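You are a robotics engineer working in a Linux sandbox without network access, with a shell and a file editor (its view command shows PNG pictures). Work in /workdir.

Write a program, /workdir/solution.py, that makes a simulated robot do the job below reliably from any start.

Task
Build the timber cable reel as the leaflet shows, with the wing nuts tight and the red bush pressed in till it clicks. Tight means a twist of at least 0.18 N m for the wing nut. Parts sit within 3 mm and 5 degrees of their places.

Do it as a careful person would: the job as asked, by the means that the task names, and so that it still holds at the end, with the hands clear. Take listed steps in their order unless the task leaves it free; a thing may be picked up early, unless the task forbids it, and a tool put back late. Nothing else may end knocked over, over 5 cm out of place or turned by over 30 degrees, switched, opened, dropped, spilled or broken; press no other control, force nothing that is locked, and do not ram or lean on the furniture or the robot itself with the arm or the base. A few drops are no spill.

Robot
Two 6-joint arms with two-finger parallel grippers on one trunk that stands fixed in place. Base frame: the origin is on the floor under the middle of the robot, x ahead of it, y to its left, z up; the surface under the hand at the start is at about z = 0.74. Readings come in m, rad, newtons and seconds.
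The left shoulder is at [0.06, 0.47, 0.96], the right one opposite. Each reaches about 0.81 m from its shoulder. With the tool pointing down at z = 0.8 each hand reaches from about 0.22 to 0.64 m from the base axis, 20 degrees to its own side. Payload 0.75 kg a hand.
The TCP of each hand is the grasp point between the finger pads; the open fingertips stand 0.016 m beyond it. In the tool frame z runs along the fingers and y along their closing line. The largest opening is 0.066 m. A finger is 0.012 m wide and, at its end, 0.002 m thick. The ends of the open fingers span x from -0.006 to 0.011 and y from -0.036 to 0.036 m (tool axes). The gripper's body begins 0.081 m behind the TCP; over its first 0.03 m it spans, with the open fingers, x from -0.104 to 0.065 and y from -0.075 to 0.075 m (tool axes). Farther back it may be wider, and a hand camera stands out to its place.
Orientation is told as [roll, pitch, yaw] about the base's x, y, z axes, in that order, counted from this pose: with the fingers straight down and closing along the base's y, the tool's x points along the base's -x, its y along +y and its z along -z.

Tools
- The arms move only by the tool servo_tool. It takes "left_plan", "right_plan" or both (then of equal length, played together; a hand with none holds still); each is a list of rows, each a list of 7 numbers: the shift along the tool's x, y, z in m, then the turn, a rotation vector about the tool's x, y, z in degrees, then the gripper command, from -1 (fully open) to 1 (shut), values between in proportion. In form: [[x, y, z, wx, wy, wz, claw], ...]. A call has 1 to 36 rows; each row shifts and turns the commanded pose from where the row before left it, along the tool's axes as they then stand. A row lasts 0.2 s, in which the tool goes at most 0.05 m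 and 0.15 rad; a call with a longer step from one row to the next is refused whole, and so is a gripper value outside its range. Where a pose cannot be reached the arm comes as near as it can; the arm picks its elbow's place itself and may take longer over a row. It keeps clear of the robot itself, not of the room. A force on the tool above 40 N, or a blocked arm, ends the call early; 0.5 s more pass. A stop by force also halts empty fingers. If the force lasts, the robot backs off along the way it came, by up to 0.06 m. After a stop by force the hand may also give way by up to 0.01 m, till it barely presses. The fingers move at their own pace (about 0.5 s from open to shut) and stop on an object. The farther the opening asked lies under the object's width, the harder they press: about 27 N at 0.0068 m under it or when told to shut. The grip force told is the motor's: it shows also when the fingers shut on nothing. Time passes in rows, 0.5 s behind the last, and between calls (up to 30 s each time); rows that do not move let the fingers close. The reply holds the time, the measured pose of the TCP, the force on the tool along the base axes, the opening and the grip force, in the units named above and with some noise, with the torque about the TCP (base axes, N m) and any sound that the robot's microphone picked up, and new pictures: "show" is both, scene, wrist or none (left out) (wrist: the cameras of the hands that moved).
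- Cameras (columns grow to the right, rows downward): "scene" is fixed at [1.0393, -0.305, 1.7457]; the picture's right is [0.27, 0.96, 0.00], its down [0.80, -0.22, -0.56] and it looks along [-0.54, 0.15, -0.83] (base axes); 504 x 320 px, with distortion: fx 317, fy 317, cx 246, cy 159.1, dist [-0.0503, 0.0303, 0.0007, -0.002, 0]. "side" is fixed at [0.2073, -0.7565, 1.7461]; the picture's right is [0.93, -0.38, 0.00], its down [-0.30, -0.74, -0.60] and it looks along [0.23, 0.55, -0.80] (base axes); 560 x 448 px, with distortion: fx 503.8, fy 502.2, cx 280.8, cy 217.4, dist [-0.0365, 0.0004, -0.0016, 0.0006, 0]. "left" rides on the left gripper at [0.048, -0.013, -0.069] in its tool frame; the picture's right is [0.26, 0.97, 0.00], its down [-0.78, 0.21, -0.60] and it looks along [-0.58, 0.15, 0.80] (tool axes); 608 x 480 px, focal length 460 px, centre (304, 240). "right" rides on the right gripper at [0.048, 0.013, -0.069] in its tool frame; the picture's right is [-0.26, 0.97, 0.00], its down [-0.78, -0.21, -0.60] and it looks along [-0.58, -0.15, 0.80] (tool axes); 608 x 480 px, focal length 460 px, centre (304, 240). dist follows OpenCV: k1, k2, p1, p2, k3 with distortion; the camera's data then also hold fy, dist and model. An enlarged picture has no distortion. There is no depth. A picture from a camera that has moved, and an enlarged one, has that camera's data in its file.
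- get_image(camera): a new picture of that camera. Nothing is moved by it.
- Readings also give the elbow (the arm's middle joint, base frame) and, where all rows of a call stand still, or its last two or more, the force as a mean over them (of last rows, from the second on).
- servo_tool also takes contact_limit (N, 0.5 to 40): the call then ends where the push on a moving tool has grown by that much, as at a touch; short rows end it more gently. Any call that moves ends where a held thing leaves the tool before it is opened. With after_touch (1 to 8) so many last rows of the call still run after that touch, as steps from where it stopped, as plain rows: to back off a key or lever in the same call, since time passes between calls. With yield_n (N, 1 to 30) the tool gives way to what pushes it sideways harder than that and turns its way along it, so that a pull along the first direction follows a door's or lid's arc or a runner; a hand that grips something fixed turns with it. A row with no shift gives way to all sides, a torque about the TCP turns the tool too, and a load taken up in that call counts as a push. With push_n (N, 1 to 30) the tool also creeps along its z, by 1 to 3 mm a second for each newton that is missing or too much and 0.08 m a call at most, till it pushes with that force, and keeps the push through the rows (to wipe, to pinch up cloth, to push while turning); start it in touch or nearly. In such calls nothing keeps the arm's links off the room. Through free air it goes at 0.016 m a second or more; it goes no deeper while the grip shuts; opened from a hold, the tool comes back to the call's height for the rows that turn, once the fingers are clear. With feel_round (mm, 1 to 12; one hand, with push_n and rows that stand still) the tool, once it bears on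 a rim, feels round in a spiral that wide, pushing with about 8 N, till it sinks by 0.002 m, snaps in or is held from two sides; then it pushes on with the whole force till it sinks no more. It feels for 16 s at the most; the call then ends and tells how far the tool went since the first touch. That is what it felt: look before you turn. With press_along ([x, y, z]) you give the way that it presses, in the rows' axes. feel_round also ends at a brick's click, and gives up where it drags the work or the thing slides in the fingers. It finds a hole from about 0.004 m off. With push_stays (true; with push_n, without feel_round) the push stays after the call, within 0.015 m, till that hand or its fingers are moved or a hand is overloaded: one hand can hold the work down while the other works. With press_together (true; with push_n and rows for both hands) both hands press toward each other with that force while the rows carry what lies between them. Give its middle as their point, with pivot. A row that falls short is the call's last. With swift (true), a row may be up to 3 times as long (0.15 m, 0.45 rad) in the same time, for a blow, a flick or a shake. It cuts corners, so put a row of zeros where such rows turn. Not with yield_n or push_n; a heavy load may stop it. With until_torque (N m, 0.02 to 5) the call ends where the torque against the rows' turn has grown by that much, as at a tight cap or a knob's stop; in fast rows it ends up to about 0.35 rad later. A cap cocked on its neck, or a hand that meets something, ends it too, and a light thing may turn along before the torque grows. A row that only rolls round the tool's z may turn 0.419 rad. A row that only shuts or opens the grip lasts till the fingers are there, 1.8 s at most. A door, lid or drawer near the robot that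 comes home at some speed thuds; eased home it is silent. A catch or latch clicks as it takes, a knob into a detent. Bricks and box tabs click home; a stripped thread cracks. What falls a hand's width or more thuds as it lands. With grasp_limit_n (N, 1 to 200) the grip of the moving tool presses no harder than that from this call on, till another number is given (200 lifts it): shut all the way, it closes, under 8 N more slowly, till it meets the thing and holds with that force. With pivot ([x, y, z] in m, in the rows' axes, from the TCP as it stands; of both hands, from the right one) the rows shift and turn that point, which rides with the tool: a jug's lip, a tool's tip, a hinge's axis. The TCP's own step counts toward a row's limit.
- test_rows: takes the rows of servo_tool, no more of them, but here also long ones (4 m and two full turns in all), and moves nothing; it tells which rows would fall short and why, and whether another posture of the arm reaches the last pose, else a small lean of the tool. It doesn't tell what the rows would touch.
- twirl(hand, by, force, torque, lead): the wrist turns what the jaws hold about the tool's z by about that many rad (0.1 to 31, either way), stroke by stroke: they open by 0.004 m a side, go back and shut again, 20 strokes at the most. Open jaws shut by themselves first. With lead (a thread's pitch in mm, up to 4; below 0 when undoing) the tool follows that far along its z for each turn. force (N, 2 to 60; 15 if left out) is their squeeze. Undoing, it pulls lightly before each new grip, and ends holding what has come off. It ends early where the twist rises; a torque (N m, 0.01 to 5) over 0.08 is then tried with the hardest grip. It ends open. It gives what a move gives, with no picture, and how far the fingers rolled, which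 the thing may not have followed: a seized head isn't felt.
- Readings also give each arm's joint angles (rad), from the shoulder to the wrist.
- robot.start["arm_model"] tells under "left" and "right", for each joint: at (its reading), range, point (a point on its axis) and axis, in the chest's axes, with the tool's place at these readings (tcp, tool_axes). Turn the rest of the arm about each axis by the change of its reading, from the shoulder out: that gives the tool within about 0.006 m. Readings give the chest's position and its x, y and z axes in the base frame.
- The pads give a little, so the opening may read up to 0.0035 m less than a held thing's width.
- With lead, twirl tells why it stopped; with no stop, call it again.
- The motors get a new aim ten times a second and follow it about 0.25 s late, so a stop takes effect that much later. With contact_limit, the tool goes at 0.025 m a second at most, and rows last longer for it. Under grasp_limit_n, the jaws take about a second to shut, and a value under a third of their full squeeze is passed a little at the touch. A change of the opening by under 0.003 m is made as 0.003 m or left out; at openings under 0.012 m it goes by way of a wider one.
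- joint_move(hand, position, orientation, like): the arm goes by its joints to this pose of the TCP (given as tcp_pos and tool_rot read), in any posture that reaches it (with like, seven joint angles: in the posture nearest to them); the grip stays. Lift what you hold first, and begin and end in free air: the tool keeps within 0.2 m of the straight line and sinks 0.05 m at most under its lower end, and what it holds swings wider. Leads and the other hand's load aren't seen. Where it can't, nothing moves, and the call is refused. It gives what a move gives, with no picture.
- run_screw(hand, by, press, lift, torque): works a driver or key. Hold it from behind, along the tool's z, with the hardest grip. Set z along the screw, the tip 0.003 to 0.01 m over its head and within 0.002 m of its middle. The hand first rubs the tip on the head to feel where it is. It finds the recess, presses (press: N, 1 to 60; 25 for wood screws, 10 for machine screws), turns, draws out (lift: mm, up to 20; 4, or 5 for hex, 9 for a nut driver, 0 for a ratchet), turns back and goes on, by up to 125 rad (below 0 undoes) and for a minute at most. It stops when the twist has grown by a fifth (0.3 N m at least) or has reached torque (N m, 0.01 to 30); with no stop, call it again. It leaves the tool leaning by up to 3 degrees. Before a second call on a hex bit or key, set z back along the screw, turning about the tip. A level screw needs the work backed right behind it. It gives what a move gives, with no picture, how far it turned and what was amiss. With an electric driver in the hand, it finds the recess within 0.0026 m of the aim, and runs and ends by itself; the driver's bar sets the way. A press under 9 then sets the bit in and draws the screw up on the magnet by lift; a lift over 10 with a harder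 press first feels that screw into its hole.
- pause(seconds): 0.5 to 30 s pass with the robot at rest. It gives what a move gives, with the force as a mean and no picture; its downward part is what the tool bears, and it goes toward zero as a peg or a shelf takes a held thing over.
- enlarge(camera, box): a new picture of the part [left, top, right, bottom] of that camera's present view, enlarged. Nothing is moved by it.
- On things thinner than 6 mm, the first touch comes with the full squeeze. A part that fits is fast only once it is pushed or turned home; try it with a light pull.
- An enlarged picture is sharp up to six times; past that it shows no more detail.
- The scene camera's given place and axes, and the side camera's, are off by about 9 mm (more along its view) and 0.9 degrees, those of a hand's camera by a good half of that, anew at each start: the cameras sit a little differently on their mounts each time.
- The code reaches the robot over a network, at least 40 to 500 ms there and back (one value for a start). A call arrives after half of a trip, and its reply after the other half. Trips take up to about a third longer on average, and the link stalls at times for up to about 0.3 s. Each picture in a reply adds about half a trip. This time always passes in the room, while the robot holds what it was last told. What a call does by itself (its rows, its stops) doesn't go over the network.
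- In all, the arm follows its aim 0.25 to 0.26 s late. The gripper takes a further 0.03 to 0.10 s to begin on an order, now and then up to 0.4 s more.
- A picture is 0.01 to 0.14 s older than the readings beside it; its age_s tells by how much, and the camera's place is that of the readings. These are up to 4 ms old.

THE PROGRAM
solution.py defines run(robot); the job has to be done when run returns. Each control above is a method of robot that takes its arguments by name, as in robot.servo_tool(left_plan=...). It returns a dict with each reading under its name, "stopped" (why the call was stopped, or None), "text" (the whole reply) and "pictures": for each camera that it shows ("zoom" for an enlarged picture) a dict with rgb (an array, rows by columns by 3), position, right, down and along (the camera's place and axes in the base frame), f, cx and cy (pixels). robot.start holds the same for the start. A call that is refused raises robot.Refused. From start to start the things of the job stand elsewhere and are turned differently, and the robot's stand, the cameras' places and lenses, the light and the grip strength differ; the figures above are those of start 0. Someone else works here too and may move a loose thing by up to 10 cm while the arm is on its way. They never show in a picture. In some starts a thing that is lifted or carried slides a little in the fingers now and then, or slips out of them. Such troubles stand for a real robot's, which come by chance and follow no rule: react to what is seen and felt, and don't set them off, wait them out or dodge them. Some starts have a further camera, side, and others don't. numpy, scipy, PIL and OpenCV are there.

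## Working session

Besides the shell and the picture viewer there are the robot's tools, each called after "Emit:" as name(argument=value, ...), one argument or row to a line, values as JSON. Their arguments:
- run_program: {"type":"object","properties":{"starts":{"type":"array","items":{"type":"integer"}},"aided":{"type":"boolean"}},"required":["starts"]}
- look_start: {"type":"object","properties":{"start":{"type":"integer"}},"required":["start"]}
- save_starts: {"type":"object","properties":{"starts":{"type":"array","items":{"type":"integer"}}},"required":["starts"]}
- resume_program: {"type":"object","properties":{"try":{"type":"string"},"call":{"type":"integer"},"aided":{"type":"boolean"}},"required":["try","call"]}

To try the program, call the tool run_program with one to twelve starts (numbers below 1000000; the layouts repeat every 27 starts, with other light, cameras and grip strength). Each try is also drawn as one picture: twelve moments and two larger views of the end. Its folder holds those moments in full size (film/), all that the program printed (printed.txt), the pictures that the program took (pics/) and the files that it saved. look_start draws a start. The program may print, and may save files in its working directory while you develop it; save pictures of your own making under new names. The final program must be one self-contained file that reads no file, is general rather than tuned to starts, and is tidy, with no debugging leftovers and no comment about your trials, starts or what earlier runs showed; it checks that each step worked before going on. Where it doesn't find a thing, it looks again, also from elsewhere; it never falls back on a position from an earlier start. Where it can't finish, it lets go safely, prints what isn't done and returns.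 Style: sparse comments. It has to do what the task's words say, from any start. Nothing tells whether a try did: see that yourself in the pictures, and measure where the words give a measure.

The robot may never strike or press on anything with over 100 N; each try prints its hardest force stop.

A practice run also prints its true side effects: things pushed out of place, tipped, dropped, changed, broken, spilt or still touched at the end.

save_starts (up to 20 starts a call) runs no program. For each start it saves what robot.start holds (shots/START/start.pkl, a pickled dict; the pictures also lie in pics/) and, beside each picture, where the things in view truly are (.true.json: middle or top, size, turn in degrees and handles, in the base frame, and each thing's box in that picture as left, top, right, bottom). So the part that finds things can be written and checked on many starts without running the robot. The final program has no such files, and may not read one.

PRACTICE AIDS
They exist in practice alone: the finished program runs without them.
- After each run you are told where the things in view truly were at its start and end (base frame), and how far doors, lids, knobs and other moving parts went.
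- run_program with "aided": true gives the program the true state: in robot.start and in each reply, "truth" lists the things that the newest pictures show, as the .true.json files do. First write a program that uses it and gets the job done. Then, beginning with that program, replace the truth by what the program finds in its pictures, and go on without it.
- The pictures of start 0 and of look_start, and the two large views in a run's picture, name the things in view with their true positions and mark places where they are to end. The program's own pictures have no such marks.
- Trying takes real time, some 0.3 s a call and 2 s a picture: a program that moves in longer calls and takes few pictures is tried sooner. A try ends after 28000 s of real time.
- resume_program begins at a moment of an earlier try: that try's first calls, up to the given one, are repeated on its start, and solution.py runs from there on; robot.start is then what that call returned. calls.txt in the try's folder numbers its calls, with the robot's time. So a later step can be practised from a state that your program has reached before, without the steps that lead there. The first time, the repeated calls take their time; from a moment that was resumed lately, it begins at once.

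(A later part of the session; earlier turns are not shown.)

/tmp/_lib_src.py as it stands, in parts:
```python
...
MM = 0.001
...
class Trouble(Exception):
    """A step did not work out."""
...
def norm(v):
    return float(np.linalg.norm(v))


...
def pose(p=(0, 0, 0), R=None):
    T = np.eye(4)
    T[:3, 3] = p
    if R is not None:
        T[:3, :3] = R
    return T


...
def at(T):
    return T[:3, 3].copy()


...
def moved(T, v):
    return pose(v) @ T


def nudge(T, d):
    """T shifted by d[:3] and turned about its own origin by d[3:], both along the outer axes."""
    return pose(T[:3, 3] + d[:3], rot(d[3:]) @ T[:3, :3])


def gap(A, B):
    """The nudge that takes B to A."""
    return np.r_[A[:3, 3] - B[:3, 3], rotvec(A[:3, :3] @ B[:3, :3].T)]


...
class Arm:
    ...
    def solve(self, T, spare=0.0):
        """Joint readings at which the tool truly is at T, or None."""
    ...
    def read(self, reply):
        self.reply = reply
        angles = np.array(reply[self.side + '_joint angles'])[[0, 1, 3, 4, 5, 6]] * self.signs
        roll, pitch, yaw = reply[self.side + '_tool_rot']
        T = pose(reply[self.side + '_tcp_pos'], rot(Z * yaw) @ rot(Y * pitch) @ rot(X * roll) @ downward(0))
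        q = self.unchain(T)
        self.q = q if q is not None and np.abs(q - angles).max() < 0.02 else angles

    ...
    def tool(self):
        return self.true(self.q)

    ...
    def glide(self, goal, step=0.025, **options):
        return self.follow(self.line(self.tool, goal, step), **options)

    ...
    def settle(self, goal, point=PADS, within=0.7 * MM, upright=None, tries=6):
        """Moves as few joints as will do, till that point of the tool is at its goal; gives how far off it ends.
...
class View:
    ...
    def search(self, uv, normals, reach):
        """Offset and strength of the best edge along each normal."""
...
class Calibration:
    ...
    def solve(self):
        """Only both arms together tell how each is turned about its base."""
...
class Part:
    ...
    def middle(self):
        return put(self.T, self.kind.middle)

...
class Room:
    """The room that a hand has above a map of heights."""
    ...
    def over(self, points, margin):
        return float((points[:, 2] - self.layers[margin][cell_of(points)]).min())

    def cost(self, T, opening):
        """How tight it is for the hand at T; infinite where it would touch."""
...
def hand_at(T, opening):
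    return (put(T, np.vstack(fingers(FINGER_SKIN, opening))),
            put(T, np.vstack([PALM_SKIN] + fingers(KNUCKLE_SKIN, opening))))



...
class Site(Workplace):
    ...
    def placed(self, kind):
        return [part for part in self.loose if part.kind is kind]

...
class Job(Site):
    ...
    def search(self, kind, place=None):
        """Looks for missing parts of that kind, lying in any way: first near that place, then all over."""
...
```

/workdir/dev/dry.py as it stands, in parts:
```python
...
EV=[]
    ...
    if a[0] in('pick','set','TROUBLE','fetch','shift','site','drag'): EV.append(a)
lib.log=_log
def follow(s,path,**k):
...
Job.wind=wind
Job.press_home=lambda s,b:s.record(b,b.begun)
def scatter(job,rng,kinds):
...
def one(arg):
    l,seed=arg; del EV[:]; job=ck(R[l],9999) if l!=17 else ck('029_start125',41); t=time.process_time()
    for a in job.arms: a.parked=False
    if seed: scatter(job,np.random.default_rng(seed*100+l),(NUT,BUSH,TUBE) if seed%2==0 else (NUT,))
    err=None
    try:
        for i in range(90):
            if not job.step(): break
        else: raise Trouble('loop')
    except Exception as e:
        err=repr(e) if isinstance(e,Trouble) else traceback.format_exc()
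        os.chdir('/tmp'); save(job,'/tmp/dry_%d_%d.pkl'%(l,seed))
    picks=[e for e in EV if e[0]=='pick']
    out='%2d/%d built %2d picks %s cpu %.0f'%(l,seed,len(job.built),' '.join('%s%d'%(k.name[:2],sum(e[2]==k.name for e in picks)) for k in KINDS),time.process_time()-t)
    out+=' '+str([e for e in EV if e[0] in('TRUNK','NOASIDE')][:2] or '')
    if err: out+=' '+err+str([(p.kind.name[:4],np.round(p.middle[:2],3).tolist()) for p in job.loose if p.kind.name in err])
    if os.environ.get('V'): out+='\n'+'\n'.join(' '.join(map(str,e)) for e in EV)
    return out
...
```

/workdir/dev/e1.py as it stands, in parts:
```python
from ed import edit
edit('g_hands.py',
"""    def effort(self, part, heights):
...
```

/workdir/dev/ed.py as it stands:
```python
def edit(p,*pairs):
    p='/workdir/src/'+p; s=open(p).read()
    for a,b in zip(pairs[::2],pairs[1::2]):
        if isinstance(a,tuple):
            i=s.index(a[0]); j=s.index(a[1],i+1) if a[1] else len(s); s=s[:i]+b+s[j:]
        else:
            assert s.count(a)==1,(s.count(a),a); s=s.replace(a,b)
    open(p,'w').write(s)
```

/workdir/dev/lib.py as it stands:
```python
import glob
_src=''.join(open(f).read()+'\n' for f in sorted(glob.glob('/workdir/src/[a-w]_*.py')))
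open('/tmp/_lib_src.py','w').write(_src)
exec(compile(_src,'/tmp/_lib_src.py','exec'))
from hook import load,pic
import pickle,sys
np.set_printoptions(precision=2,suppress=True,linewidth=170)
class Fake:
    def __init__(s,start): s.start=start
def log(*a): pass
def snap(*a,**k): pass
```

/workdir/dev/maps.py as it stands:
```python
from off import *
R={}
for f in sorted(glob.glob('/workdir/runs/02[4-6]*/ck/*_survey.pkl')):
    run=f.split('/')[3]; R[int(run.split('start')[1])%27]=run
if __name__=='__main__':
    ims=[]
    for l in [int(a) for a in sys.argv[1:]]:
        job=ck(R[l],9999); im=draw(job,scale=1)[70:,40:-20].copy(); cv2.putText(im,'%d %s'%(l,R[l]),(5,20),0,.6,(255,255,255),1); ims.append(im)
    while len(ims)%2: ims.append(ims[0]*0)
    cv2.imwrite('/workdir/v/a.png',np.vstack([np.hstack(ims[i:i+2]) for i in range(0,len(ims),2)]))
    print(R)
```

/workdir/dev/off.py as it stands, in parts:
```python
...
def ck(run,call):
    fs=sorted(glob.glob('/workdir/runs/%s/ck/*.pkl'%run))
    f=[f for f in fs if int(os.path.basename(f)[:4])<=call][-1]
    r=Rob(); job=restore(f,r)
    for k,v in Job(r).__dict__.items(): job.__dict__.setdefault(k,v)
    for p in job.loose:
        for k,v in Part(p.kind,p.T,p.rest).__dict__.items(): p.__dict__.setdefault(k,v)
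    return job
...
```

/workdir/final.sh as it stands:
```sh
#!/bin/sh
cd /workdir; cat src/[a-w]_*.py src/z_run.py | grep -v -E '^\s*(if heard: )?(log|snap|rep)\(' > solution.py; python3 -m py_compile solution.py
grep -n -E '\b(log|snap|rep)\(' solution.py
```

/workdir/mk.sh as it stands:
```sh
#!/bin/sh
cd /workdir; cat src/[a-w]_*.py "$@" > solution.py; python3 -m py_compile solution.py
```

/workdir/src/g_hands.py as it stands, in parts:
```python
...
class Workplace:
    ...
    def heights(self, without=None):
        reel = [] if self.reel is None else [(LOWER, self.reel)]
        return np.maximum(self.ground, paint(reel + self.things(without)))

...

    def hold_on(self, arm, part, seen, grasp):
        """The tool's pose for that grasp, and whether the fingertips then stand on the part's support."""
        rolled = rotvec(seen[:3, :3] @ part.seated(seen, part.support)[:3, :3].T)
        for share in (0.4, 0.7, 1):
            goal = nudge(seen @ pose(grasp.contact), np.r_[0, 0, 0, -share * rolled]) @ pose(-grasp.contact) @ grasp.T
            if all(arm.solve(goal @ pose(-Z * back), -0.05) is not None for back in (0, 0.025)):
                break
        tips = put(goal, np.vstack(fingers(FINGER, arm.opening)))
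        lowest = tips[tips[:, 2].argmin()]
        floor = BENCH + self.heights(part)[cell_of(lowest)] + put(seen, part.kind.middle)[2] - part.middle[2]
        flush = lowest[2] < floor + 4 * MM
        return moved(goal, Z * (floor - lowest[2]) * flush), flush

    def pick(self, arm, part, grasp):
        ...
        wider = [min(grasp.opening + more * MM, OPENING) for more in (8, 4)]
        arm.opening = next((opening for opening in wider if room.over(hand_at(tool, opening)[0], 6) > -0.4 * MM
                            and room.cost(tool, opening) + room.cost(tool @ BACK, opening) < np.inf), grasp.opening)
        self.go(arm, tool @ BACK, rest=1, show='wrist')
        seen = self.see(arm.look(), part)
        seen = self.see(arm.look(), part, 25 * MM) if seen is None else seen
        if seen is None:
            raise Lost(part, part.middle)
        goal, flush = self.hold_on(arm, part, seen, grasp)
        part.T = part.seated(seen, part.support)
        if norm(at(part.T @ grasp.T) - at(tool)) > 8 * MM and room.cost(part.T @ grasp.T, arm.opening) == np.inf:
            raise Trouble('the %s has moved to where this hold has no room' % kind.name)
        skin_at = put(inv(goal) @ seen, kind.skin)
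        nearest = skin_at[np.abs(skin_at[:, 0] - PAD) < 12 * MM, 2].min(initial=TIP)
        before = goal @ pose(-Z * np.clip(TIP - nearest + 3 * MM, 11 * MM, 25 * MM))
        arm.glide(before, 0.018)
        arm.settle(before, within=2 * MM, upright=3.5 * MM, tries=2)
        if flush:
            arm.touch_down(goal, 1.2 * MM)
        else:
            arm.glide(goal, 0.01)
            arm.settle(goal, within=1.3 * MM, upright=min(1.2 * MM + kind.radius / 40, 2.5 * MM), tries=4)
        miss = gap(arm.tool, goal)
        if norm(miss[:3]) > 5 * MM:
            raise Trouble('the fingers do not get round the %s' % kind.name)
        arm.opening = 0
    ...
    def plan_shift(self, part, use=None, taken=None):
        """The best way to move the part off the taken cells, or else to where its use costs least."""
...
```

```bash
cd /workdir; cut -c1-190 runs/038_start260/dbg.txt | head -90; grep -n -i -E "stop|force" runs/038_start260/calls.txt | head; ls runs/038_start260/pics | head -30 | tr '\n' ' '
```

```text
317 741 resumed /workdir/runs/032_start260/ck/0317_0.6047_-0.6860.pkl
317 741 === step 8 cpu 1 pics 0
317 741 sweep right [665.3 -43.4 752.1] 0.5 [-77.3 -20.7   0. ] -0.36 15 0.0162
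317 741 pick right stave [396.  -92.7 740. ] tilt 15 q [ 0.9  0.9  1.  -0.1  1.5 -0.4]
319 753   see stave 0.96 108 [-1.  -2.3  0.9 -3.  -4.9 -3.8]
320 755   settle 0 [-0.9 -0.6 -0.6 -5.9  2.9  4.2] 0.6
323 758   settle 2 [-0.8 -0.8 -2.   0.4 -0.3  1.6] 2.0
324 760   grip 15.0 32.4 [ 0.8  0.8  2.  -0.4  0.3 -1.6] False 25
326 767   held [0.77, 0.76] 159 [-0.6  0.3  0.3 -3.7  0.6 -2.2]
327 769   settle 0 [-1.2  1.1  0.3  4.1 -0.5 -1. ] -0.2
328 773     swept p [543.2 -84.3 833.7] q6 1.827 w 15.0 F [12.1, 8.9, -4.7] Tz -0.01 None  sl [  2.  -40.1  -5.5  -0.4   1.   -2.3] 
329 775 set right [ 318. -156.  740.] q [ 0.9  0.5  1.6 -0.   1.3  0.1]
330 781   held [0.71, 0.71] 158 [-0.2  0.  -0.3 -4.6 -0.4 -2.6]
331 783   settle 0 [ 0.1  0.6 -0.   1.7  2.5 -3.4] 4.9
332 784   touch 2.0 [-0.1 -0.1  0.4  5.9 -4.5  3.5] [-1.1, -1.5, 8.5]
336 794   closer wing nut [558.1 -58.  740. ] [740.] [(0.47, array([558.4, -57.5, 748. ]))]
337 796   tumbled [(0.47, array([558.4, -57.5, 748. ]), 90)]
337 796   found wing nut 0.47 [558.4 -57.5 748. ] 90 True
337 796 === step 8 cpu 13 pics 6
337 796 fetch stave 0.56
337 796 pick right stave [ 318.2 -155.9  740. ] tilt 15 q [ 0.9  0.6  1.6 -0.   1.3  0.1]
338 805   see stave 0.92 81 [-0.4  0.3  1.1 -1.7 -6.9  0.5]
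339 806   settle 0 [-0.1 -0.5 -1.  -1.   1.  -1. ] 1.0
340 808   settle 0 [ 0.6  0.1 -0.8 -1.7  3.3  1. ] 0.9
341 810   grip 15.3 32.7 [-0.6 -0.1  0.9  1.7 -3.3 -1. ] False 25
343 816   held [0.72, 0.73] 152 [-0.6  0.4  0.5  3.7  0.6  2.9]
343 816   reel 0.92 65 [ 0.2 -0.6  0.4 -4.8 -1.7 -1.7]
345 819   settle 1 [ 0.4  0.6 -0.   2.2 -2.5  0.3] 6.2
346 820   dip 0.0 0.5
347 821   insert True [ 1.2 -1.4  0.2 -2.7 -4.2 -0.8]
350 826   reel 0.94 139 [-0.3  0.2  0.5 -4.7 -2.9  3.7]
350 826   see stave 0.88 76 [ 0.6 -1.5  2.2  0.4  1.7  0.5]
350 826   sits stave [ 0.8 -1.3  0.5  0.4  1.7  0.5]
350 826 === step 9 cpu 14 pics 9
350 826 shift wing nut [('right', 5.81), ('right', 8.31)]
350 826 pick right wing nut [567.2 -63.1 748. ] tilt 52 q [ 0.9  1.1  1.  -0.9  0.8 -1.6]
351 840   see wing nut 0.8 134 [   0.2    0.6    3.2 -238.4 -474.1    2.8]
353 844   settle 1 [  1.9 -16.7 -32.9  77.7   3.3 -69.9] 32.7
357 848   settle 3 [-0.5 -0.5 -0.  -1.   0.3 -0.5] 47.2
359 852   touch 5.5 [  7.6  16.9  42.4  18.4 -41.7  32.2] [1.5, 1.6, -0.7]
359 852 TROUBLE Trouble('the fingers do not get round the wing nut') 
361 855 === step 9 cpu 24 pics 10
361 855 shift wing nut [('right', 5.9), ('right', 5.41)]
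361 855 pick right wing nut [567.4 -63.3 748. ] tilt 90 q [ 0.6  1.   1.   0.3  0.6 -0.6]
362 865   see wing nut 0.87 129 [  -0.7   -0.4    3.7 -272.8 -421.1    0.9]
363 867   settle 0 [ 1.4 -0.1  0.7 -8.6 -1.3  2.3] -0.7
365 869   settle 1 [-0.   0.5  1.1 -0.9  2.   2.4] -1.1
366 870   grip 9.2 33.0 [ 0.  -0.5 -1.1  0.9 -2.  -2.4] False 11
367 872 set right [ 405.5 -736.   748. ] q [-0.5  0.5  2.1 -1.3  0.4  2.3]
368 879   held [0.42, 0.42] 55 [-0.9  0.2 -0.8  0.1  0.2  4.6]
369 881   settle 0 [ 1.3 -0.5 -0.   0.8 -5.7  0.9] 5.9
371 883   touch 5.5 [  2.5  -1.3   4.8 -14.1   2.9  17.1] [-2.7, 2.9, 20.6]
373 886 === step 9 cpu 28 pics 12
374 892   reel 0.94 226 [ 0.1  0.   0.3 -4.2 -2.8 -1.5]
375 894   reel 0.96 226 [ 0.1 -0.3  0.1 -6.2 -3.4  0.9]
375 894   see tube 0.82 124 [-0.5  0.   1.9 -0.2  6.2 -0.1]
375 894   sits tube [ 0.2  0.   0.5 -0.2  6.2 -0.1]
375 894   reel 0.96 226 [-0.  -0.   0.1 -6.2 -3.4  0. ]
375 894   see stave 0.89 97 [-0.6  0.   1.2 -0.1 -0.3 -8.1]
375 894   sits stave [-0.5 -0.2  0.3 -0.1 -0.3 -8.1]
375 894   reel 0.95 226 [-0.  -0.   0.1 -6.2 -3.3  0. ]
375 894   see stave 0.86 128 [-0.9  1.9  6.7  2.1 -3.8 15.8]
375 894   sits stave [ 0.2  0.8  3.   2.1 -3.8 15.8]
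375 894   reel 0.96 226 [-0.   0.   0.1 -6.2 -3.4 -0. ]
375 894   see stave 0.88 100 [ 2.   0.2 -2.3  1.9 -4.1 15.6]
375 894   sits stave [ 1.   0.2 -0.6  1.9 -4.1 15.6]
375 894   reel 0.96 226 [-0.  -0.   0.1 -6.2 -3.4  0. ]
375 894   see stave 0.95 125 [ 0.3  1.1 -0.5 -0.6 -1.   8.4]
375 894   sits stave [ 0.1  1.1 -0.1 -0.6 -1.   8.4]
375 894   reel 0.96 226 [ 0.   0.   0.1 -6.2 -3.4 -0. ]
375 894   see stave 0.88 97 [-1.3 -0.   1.9 -1.7  3.1 16.2]
375 894   sits stave [-0.7  0.4  0.5 -1.7  3.1 16.2]
375 894   reel 0.96 226 [ 0.   0.   0.1 -6.2 -3.4 -0. ]
375 894   see stave 0.75 86 [-0.5 -1.9  5.5 -3.  -0.3  8.1]
375 894   sits stave [ 0.  -0.8  1.7 -3.  -0.3  8.1]
375 894   reel 0.96 226 [-0.  -0.   0.1 -6.2 -3.4 -0. ]
375 894   see stave 0.93 88 [ 0.6  0.5 -5.3  3.2 -1.6 -1. ]
375 894   sits stave [ 0.5 -0.  -1.3  3.2 -1.6 -1. ]
375 894   reel 0.95 226 [-0.  -0.   0.1 -6.2 -3.3 -0. ]
375 894   see stave 0.86 74 [  0.3   0.9   5.8  -2.    3.  -17.8]
375 894   sits stave [  0.5   0.6   1.8  -2.    3.  -17.8]
375 894 fetch upper flange 0.02
375 894 pick right upper flange [ 518.1 -591.9  740. ] tilt 0 q [-0.3  0.7  1.5 -0.   0.9  0.1]
376 898   see upper flange 0.96 187 [ 0.   0.3  1.2  0.1 -4.9 -2.3]
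377 900   settle 0 [ 1.   0.2  1.4  2.8 -9.   5.7] -1.4
378 901   settle 0 [-0.4 -0.8  0.8 -2.1  0.9  4.5] -0.8
379 903   grip 39.4 32.9 [ 0.4  0.7 -0.8  2.1 -0.9 -4.5] False 16
381 909   held [0.94, 0.94] 128 [-0.5 -0.1 -0.7  2.4 -0.5 -7.5]
382 916   reel 0.98 130 [ 0.   1.2 -0.7  1.5 -0.2 16.7]
382 916   aside 0.86 390 [-0.4 -1.1 -2.5  4.7  6.1 10.8]
367_right.json 367_right.png 374_right.json 374_right.png 379_right.json 379_right.png 384_right.json 384_right.png 385_right.json 385_right.png 386_right.json 386_right.png 387_right.json 387_right.png 392_right.json 392_right.png 400_right.json 400_right.png 401_right.json 401_right.png 412_right.json 412_right.png 419_right.json 419_right.png 425_right.json 425_right.png 426_right.json 426_right.png 427_right.json 427_right.png 
```

```bash
cd /workdir/dev; cat > t11.py <<'E'
from off import *
import lib
np.set_printoptions(precision=1,suppress=True)
lib.log=lambda *a:print(*a)
job=ck('038_start260',350); part=max(job.placed(NUT),key=lambda p:p.middle[0])
arm,grasp,goal,rest=job.plan_shift(part)
room=Room(job.heights(part)); tool=part.T@grasp.T
seen=nudge(part.T,np.array([0.2,0.6,3.2,-238.4,-474.1,2.8])*1e-3)
print('planned body',room.over(hand_at(tool,grasp.opening)[1],6)*1e3, tool[:3,2])
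arm.opening=grasp.opening
g,flush=job.hold_on(arm,part,seen,grasp); print('actual body',room.over(hand_at(g,grasp.opening)[1],6)*1e3, g[:3,2], gap(g,tool)*1e3)
E
python3 t11.py; cd ..; python3 - <<'E'
import glob,re,numpy as np
out=[]
for f in sorted(glob.glob('keep/03[0-4]_start*/dbg.txt')+glob.glob('keep/02[89]_start*/dbg.txt')):
    L=open(f).read().split('\n')
    for i,l in enumerate(L):
        if ' pick ' in l:
            seg=L[i+1:i+9]; s=[x for x in seg if ' settle ' in x]
            end=next((x for x in seg if ' grip ' in x or 'TROUBLE' in x),'')
            if s and seg.index(s[0])<=2:
                v=np.array(re.search(r'\[(.*?)\]',s[0]).group(1).split(),float)
                if np.linalg.norm(v[:3])>6: out.append((round(np.linalg.norm(v[:3]),1),f[5:17],l[:60],end[:70]))
for o in sorted(out): print(o)
E
```

```text
shift wing nut [('right', 5.81), ('right', 8.31)]
planned body 3.8539746195320745 [ 0.7 -0.1 -0.7]
actual body -28.178648594504807 [ 0.8 -0.1 -0.6] [   0.5    0.4   -8.5  -71.5 -142.2    2.9]
(np.float64(6.0), '028_start86/', '307 752 pick left stave [583.5 157.4 746. ] tilt 30 q [-0.6 ', '317 776   grip 15.2 33.3 [ -0.5   1.   -0.3   2.9  -2.2 -10.9]')
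(np.float64(6.1), '031_start179', '237 555 pick left stave [484.3 160.7 746. ] tilt 30 q [-0.8 ', '245 574   grip 15.1 32.8 [ 0.3  0.5 -0.7  4.3  5.2  3.4] False 25')
(np.float64(6.3), '030_start113', '500 993 pick right washer [280.5   8.9 740. ] tilt 0 q [ 1.1', '511 1013   grip 21.2 32.9 [-0.9  0.7  2.  -4.2 -2.6  7.9] True 11')
(np.float64(6.3), '030_start115', '280 601 pick right stave [279.1 -44.6 740. ] tilt 15 q [1.1 ', '290 621   grip 15.2 31.0 [ 1.3  1.4  0.2 -0.1  6.1 -4.1] False 25')
(np.float64(6.4), '028_start90/', '974 1897 pick left wing nut [608.1 352.8 748. ] tilt 60 q [-', '985 1917   grip 0.0 21.9 [ 0.9  0.7  0.   1.8 -1.6  6.3]')
(np.float64(6.5), '028_start86/', '462 1105 pick right washer [378.7 -25.6 740. ] tilt 0 q [ 0.', '471 1127   grip 21.1 33.1 [-0.9  1.2  1.1  2.3 -2.1  3.3]')
(np.float64(6.6), '032_start233', '597 1285 pick right wing nut [473.5 -36.3 748. ] tilt 90 q [', "609 1308 TROUBLE Trouble('the fingers do not get round the wing nut') ")
(np.float64(6.7), '030_start152', '570 1343 pick right wing nut [474.7 -35.4 748. ] tilt 90 q [', '577 1361   grip 9.5 27.3 [ 0.2  0.5 -0.9 -3.1  9.6  2.5] False 11')
(np.float64(7.0), '028_start98/', '217 518 pick left stave [580.9  55.9 746. ] tilt 30 q [-0.8 ', '227 541   grip 0.0 24.9 [-0.8  0.8 -1.2  7.2  6.4 -0.9]')
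(np.float64(7.5), '031_start179', '562 1197 pick right wing nut [472.9 -36.7 748. ] tilt 90 q [', "572 1215 TROUBLE Trouble('the fingers do not get round the wing nut') ")
(np.float64(10.7), '028_start81/', '218 489 pick right stave [311.8   1.7 740. ] tilt 15 q [ 1.2', '228 510   grip 0.0 25.3 [ 0.2 -1.1 -0.8 -2.  -0.2  0. ]')
(np.float64(27.6), '031_start119', '878 1748 pick right wing nut [347.9  17.4 748.1] tilt 76 q [', "886 1785 TROUBLE Trouble('the fingers do not get round the wing nut') ")
```

```bash
cd /workdir/dev; python3 - <<'E'
from ed import edit
edit('g_hands.py',"    def hold_on(self, arm, part, seen, grasp):","    def hold_on(self, arm, room, part, seen, grasp):",
"""            if all(arm.solve(goal @ pose(-Z * back), -0.05) is not None for back in (0, 0.025)):
                break
""","""            if all(arm.solve(goal @ pose(-Z * back), -0.05) is not None for back in (0, 0.025)):
                if room.over(hand_at(goal, arm.opening)[1], 6) > 0:
                    break
""","goal, flush = self.hold_on(arm, part, seen, grasp)","goal, flush = self.hold_on(arm, room, part, seen, grasp)",
"""        if norm(at(part.T @ grasp.T) - at(tool)) > 8 * MM and room.cost(part.T @ grasp.T, arm.opening) == np.inf:
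""","""        crowded = norm(at(part.T @ grasp.T) - at(tool)) > 8 * MM and room.cost(part.T @ grasp.T, arm.opening) == np.inf
        if crowded or room.over(hand_at(goal, arm.opening)[1], 2) < -10 * MM:
""","""        arm.glide(before, 0.018)
        arm.settle(before, within=2 * MM, upright=3.5 * MM, tries=2)
""","""        if not arm.glide(before, 0.018) and arm.reply['stopped'] or arm.settle(before, within=2 * MM, upright=3.5 * MM, tries=2) > 15 * MM:
            raise Trouble('the hand is held up on its way to the %s' % kind.name)
""")
edit('g_hands.py',"""        if not arm.glide(before, 0.018) and arm.reply['stopped'] or arm.settle(before, within=2 * MM, upright=3.5 * MM, tries=2) > 15 * MM:
""","""        arm.glide(before, 0.018)
        if arm.reply['stopped'] or arm.settle(before, within=2 * MM, upright=3.5 * MM, tries=2) > 15 * MM:
""")
E
sed -i 's/job.hold_on(arm,part/job.hold_on(arm,room,part/' t11.py; python3 t11.py; cd ..; grep -n -E "TROUBLE|shift|pick .* wing" runs/038_start260/dbg.txt | cut -c1-150
```

```text
shift wing nut [('right', 5.81), ('right', 8.31)]
planned body 3.8539746195320745 [ 0.7 -0.1 -0.7]
actual body 0.3120048941488429 [ 0.7 -0.1 -0.7] [ 1.8 -0.3 -3.5  0.  -0.   2.9]
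35:350 826 shift wing nut [('right', 5.81), ('right', 8.31)]
36:350 826 pick right wing nut [567.2 -63.1 748. ] tilt 52 q [ 0.9  1.1  1.  -0.9  0.8 -1.6]
41:359 852 TROUBLE Trouble('the fingers do not get round the wing nut') 
43:361 855 shift wing nut [('right', 5.9), ('right', 5.41)]
44:361 855 pick right wing nut [567.4 -63.3 748. ] tilt 90 q [ 0.6  1.   1.   0.3  0.6 -0.6]
127:424 995 shift washer [('right', 0.72), ('left', 1.44)]
133:430 1010 TROUBLE Trouble('the fingers missed the washer') 
136:432 1013 shift washer [('right', 1.36), ('left', 1.44)]
164:461 1070 shift washer [('right', 0.48), ('left', 1.43)]
197:495 1124 shift wing nut [('right', 1.44), ('right', 4.29)]
198:495 1124 pick right wing nut [ 408.  -737.6  748.1] tilt 75 q [-0.6  0.8  1.4 -0.2  1.1 -0.5]
204:504 1143 TROUBLE Trouble('the fingers missed the wing nut') 
207:506 1146 shift wing nut [('right', 1.58), ('right', 3.33), ('left', 4.93), ('left', 5.47)]
208:506 1146 pick right wing nut [315.1 -66.2 748. ] tilt 75 q [ 0.9  0.7  1.7  0.3  0.7 -1.4]
220:521 1182 pick right wing nut [ 446.2 -347.7  854. ] tilt 0 q [ 0.3  0.3  1.8 -0.   1.   0.3]
275:611 1361 shift wing nut [('right', 1.92), ('right', 4.29)]
276:611 1361 pick right wing nut [ 408.5 -737.   748.1] tilt 90 q [-0.6  0.7  1.6 -0.   0.8 -0.6]
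279:613 1370 TROUBLE Lost('the wing nut was lost from sight') 
284:615 1378 shift wing nut [('right', 1.8), ('right', 3.31)]
285:615 1378 pick right wing nut [ 392.2 -706.4  748. ] tilt 90 q [-0.6  0.5  1.9 -0.   0.7 -0.1]
297:626 1403 pick right wing nut [ 443.  -346.3  854. ] tilt 0 q [ 0.3  0.3  1.8 -0.   1.   0.3]
345:694 1551 shift wing nut [('right', 5.17), ('left', 7.34)]
346:694 1551 pick right wing nut [473.4 -35.5 748. ] tilt 90 q [ 0.8  0.9  1.1 -0.1  0.9  0.2]
357:706 1584 shift wing nut [('right', 1.44), ('right', 4.28)]
358:706 1584 pick right wing nut [ 387.8 -686.4  748.1] tilt 75 q [-0.6  0.7  1.6  0.1  1.1  0.3]
370:720 1612 pick right wing nut [ 421.2 -759.4  740. ] tilt 0 q [-0.7  0.7  1.6 -0.   0.8  0.1]
428:800 1790 shift wing nut [('left', 3.09), ('left', 4.46)]
429:800 1790 pick left wing nut [504.8 237.7 748. ] tilt 75 q [-0.5  0.6  1.7  0.   0.5 -0.1]
441:817 1827 pick right wing nut [ 437.1 -167.6  854. ] tilt 0 q [ 0.7  0.6  1.4 -0.   1.2 -0.1]
```

```bash
cd /workdir/dev; python3 - <<'E'
s=open('dry.py').read()
s=s.replace("Job.press_home=","def fa(s,part,place): part.T=moved(part.T,place-part.middle); part.doubts=0; EV.append(('MOVED',part.kind.name,place*1e3))\nJob.find_again=fa\nJob.press_home=")
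s=s.replace("if e[0] in('TRUNK','NOASIDE')][:2]","if e[0] in('TRUNK','NOASIDE','MOVED')][:3]")
s=s.replace("    if os.environ.get('V')","    out+=' '+str(sorted({(int(e[2][0]/10),int(e[2][1]/10)) for e in EV if e[0]=='set' and e[2][0]<280}))\n    if os.environ.get('V')")
open('dry.py','w').write(s)
E
time python3 dry.py 0 1 6 13 14 15 16 17 20
```

```text
 1/0 built  8 picks tu1 st15 up0 wa0 wi0 bu0 cpu 13  Traceback (most recent call last):
  File "/workdir/dev/dry.py", line 69, in one
    if not job.step(): break
           ~~~~~~~~^^
  File "/tmp/_lib_src.py", line 2614, in step
    fit(self.next_seat(kind))
    ~~~^^^^^^^^^^^^^^^^^^^^^^
  File "/tmp/_lib_src.py", line 2358, in fit_stave
    place = self.sweep_in(part, stave)
  File "/tmp/_lib_src.py", line 1936, in sweep_in
    rep('swept', arm)
    ^^^
NameError: name 'rep' is not defined. Did you mean: 'repr'?
[('stav', [0.529, 0.206])] [(24, -1)]
 6/0 built 19 picks tu1 st16 up1 wa8 wi8 bu1 cpu 35  [(27, 5)]
13/0 built 19 picks tu1 st16 up1 wa8 wi9 bu1 cpu 40  [(26, -3)]
14/0 built 19 picks tu1 st16 up1 wa8 wi9 bu2 cpu 46  [(27, 9)]
15/0 built 19 picks tu1 st16 up1 wa8 wi10 bu1 cpu 57  [(26, 0), (26, 1)]
16/0 built 19 picks tu1 st16 up1 wa8 wi9 bu2 cpu 63  [(27, -1)]
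17/0 built  8 picks tu1 st16 up0 wa0 wi0 bu1 cpu 16  Traceback (most recent call last):
  File "/workdir/dev/dry.py", line 69, in one
    if not job.step(): break
           ~~~~~~~~^^
  File "/tmp/_lib_src.py", line 2614, in step
    fit(self.next_seat(kind))
    ~~~^^^^^^^^^^^^^^^^^^^^^^
  File "/tmp/_lib_src.py", line 2358, in fit_stave
    place = self.sweep_in(part, stave)
  File "/tmp/_lib_src.py", line 1936, in sweep_in
    rep('swept', arm)
    ^^^
NameError: name 'rep' is not defined. Did you mean: 'repr'?
[('stav', [0.398, -0.094])] []
20/0 built 19 picks tu1 st16 up1 wa8 wi8 bu2 cpu 40  []
real	3m31.262s
user	5m7.727s
sys	0m3.184s
```

```bash
cd /workdir/dev; sed -i 's/^lib.log=_log/lib.log=_log; lib.rep=lambda *a:None/' dry.py; V=1 python3 dry.py 0 1 17 20 | grep -E "built|^set|MOVED|^fetch stave|^shift stave" | cut -c1-130 | awk '!/^set/ || !s[substr($0,1,18)]++' | grep -v -E "fetch stave inf" | uniq | head -80
```

```text
 1/0 built 19 picks tu1 st17 up1 wa7 wi9 bu1 cpu 45 [('MOVED', 'wing nut', array([621.92, 137.65, 748.  ]))] [(24, -1)]
shift stave [('right', 0.94), ('left', 2.21)]
set right [ 372. -722.  740.] q [-0.95  0.35  1.99  0.77  0.8   1.17]
fetch stave 0.37
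shift stave [('right', 5.01), ('left', 3.77)]
set left [244. -18. 740.] q [-1.09  0.76  1.18 -0.27  1.27 -1.28]
fetch stave 2.37
shift stave [('right', 3.25), ('left', 2.4)]
fetch stave 0.54
shift stave [('right', 4.53), ('left', 2.32)]
fetch stave 0.59
shift stave [('left', 2.26)]
fetch stave 0.4
shift stave [('left', 2.27)]
fetch stave 0.54
shift stave [('left', 3.67)]
fetch stave 1.87
set left [454. 396. 740.] q [-0.43  0.98  1.14  0.55  1.93  0.54]
MOVED wing nut [621.92 137.65 748.  ]
shift stave [('left', 2.45)]
fetch stave 0.58
set right [ 356. -740.  740.] q [-0.63  0.59  1.82 -0.26  0.8   2.2 ]
set left [318. -40. 854.] q [-1.09  0.93  0.72 -0.    1.5  -0.06]
set left [298.75 122.91 756.  ] q [-0.86  0.87  1.28 -0.17  1.49 -0.29]
set left [318.  -40.  857.2] q [-0.82  1.04  0.72 -0.86  1.61  1.85]
17/0 built 19 picks tu1 st17 up1 wa6 wi9 bu2 cpu 47 [('MOVED', 'wing nut', array([570.86, -56.95, 748.  ]))] []
set right [ 348. -750.  740.] q [-0.75  0.53  1.89 -0.03  0.7  -1.8 ]
shift stave [('right', 0.94), ('left', 2.09)]
set right [ 320. -164.  740.] q [ 1.15  0.35  2.02 -0.77  0.81 -1.21]
fetch stave 0.36
shift stave [('right', 4.31), ('left', 3.7)]
set left [398. -94. 740.] q [-1.15  1.05  0.7   0.45  1.1   2.07]
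fetch stave 2.37
shift stave [('right', 3.25), ('left', 4.2)]
set right [ 432. -760.  740.] q [-1.05  0.7   1.72  1.17  1.18  0.81]
fetch stave 0.57
shift stave [('right', 4.5), ('left', 2.29)]
fetch stave 0.59
shift stave [('left', 2.16)]
fetch stave 0.43
shift stave [('left', 2.26)]
fetch stave 0.55
shift stave [('left', 2.19)]
fetch stave 0.47
shift stave [('left', 2.3)]
MOVED wing nut [570.86 -56.95 748.  ]
fetch stave 0.56
set right [ 418.  -772.   743.2] q [-0.86  1.04  1.    0.36  1.59  0.62]
set right [ 384. -234.  854.] q [ 0.41  0.22  2.06  0.69  0.77 -1.66]
set right [ 384.  -234.   857.2] q [ 0.83  0.82  1.17 -0.44  1.93 -0.47]
set right [297.86 -86.72 748.  ] q [ 0.93  0.59  1.79  0.33  0.61 -1.18]
set left [ 458.  -162.   857.2] q [-0.9   1.06  0.86 -1.32  0.37 -1.7 ]
20/0 built 19 picks tu1 st16 up1 wa8 wi8 bu2 cpu 38  []
set right [ 392. -694.  740.] q [-0.72  0.49  1.98  0.49  0.6  -1.57]
shift stave [('right', 3.22), ('left', 2.22)]
set left [468.  -4. 740.] q [-0.79  1.    0.72 -0.18  1.26 -2.31]
fetch stave 0.55
shift stave [('right', 3.48), ('left', 2.38)]
fetch stave 0.65
shift stave [('right', 3.7), ('left', 2.42)]
set left [464.   2. 740.] q [-0.93  0.99  0.73  0.23  1.29  2.18]
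fetch stave 0.73
shift stave [('left', 2.13)]
fetch stave 0.49
shift stave [('left', 2.28)]
fetch stave 0.66
shift stave [('left', 3.81)]
set left [436.  14. 740.] q [-0.97  1.01  0.7   0.27  1.44  1.62]
fetch stave 2.34
shift stave [('left', 2.27)]
fetch stave 0.65
shift stave [('left', 2.28)]
fetch stave 0.68
set left [306. -14. 854.] q [-1.1   0.74  1.07  0.01  1.35  2.05]
set left [306.  -14.  857.2] q [-1.35  0.55  1.65  1.16  0.86 -1.85]
```

```bash
cd /workdir; ./final.sh; cp solution.py keep/solution_039_clean.py; rm -rf keep/src_039; cp -r src keep/src_039; ./mk.sh src/x_dev.py; df -h /workdir | tail -1
```

```text
1206:    bright = np.log((view.rgb.min(2) if kind.colour == 'steel' else view.rgb.max(2)).astype(np.float32) + 12)
1398:        r, g, b = np.moveaxis(np.log(blur(colours, 1.0) + 4), 2, 0)
/dev/vda        252G   27G   55G  34% /
```

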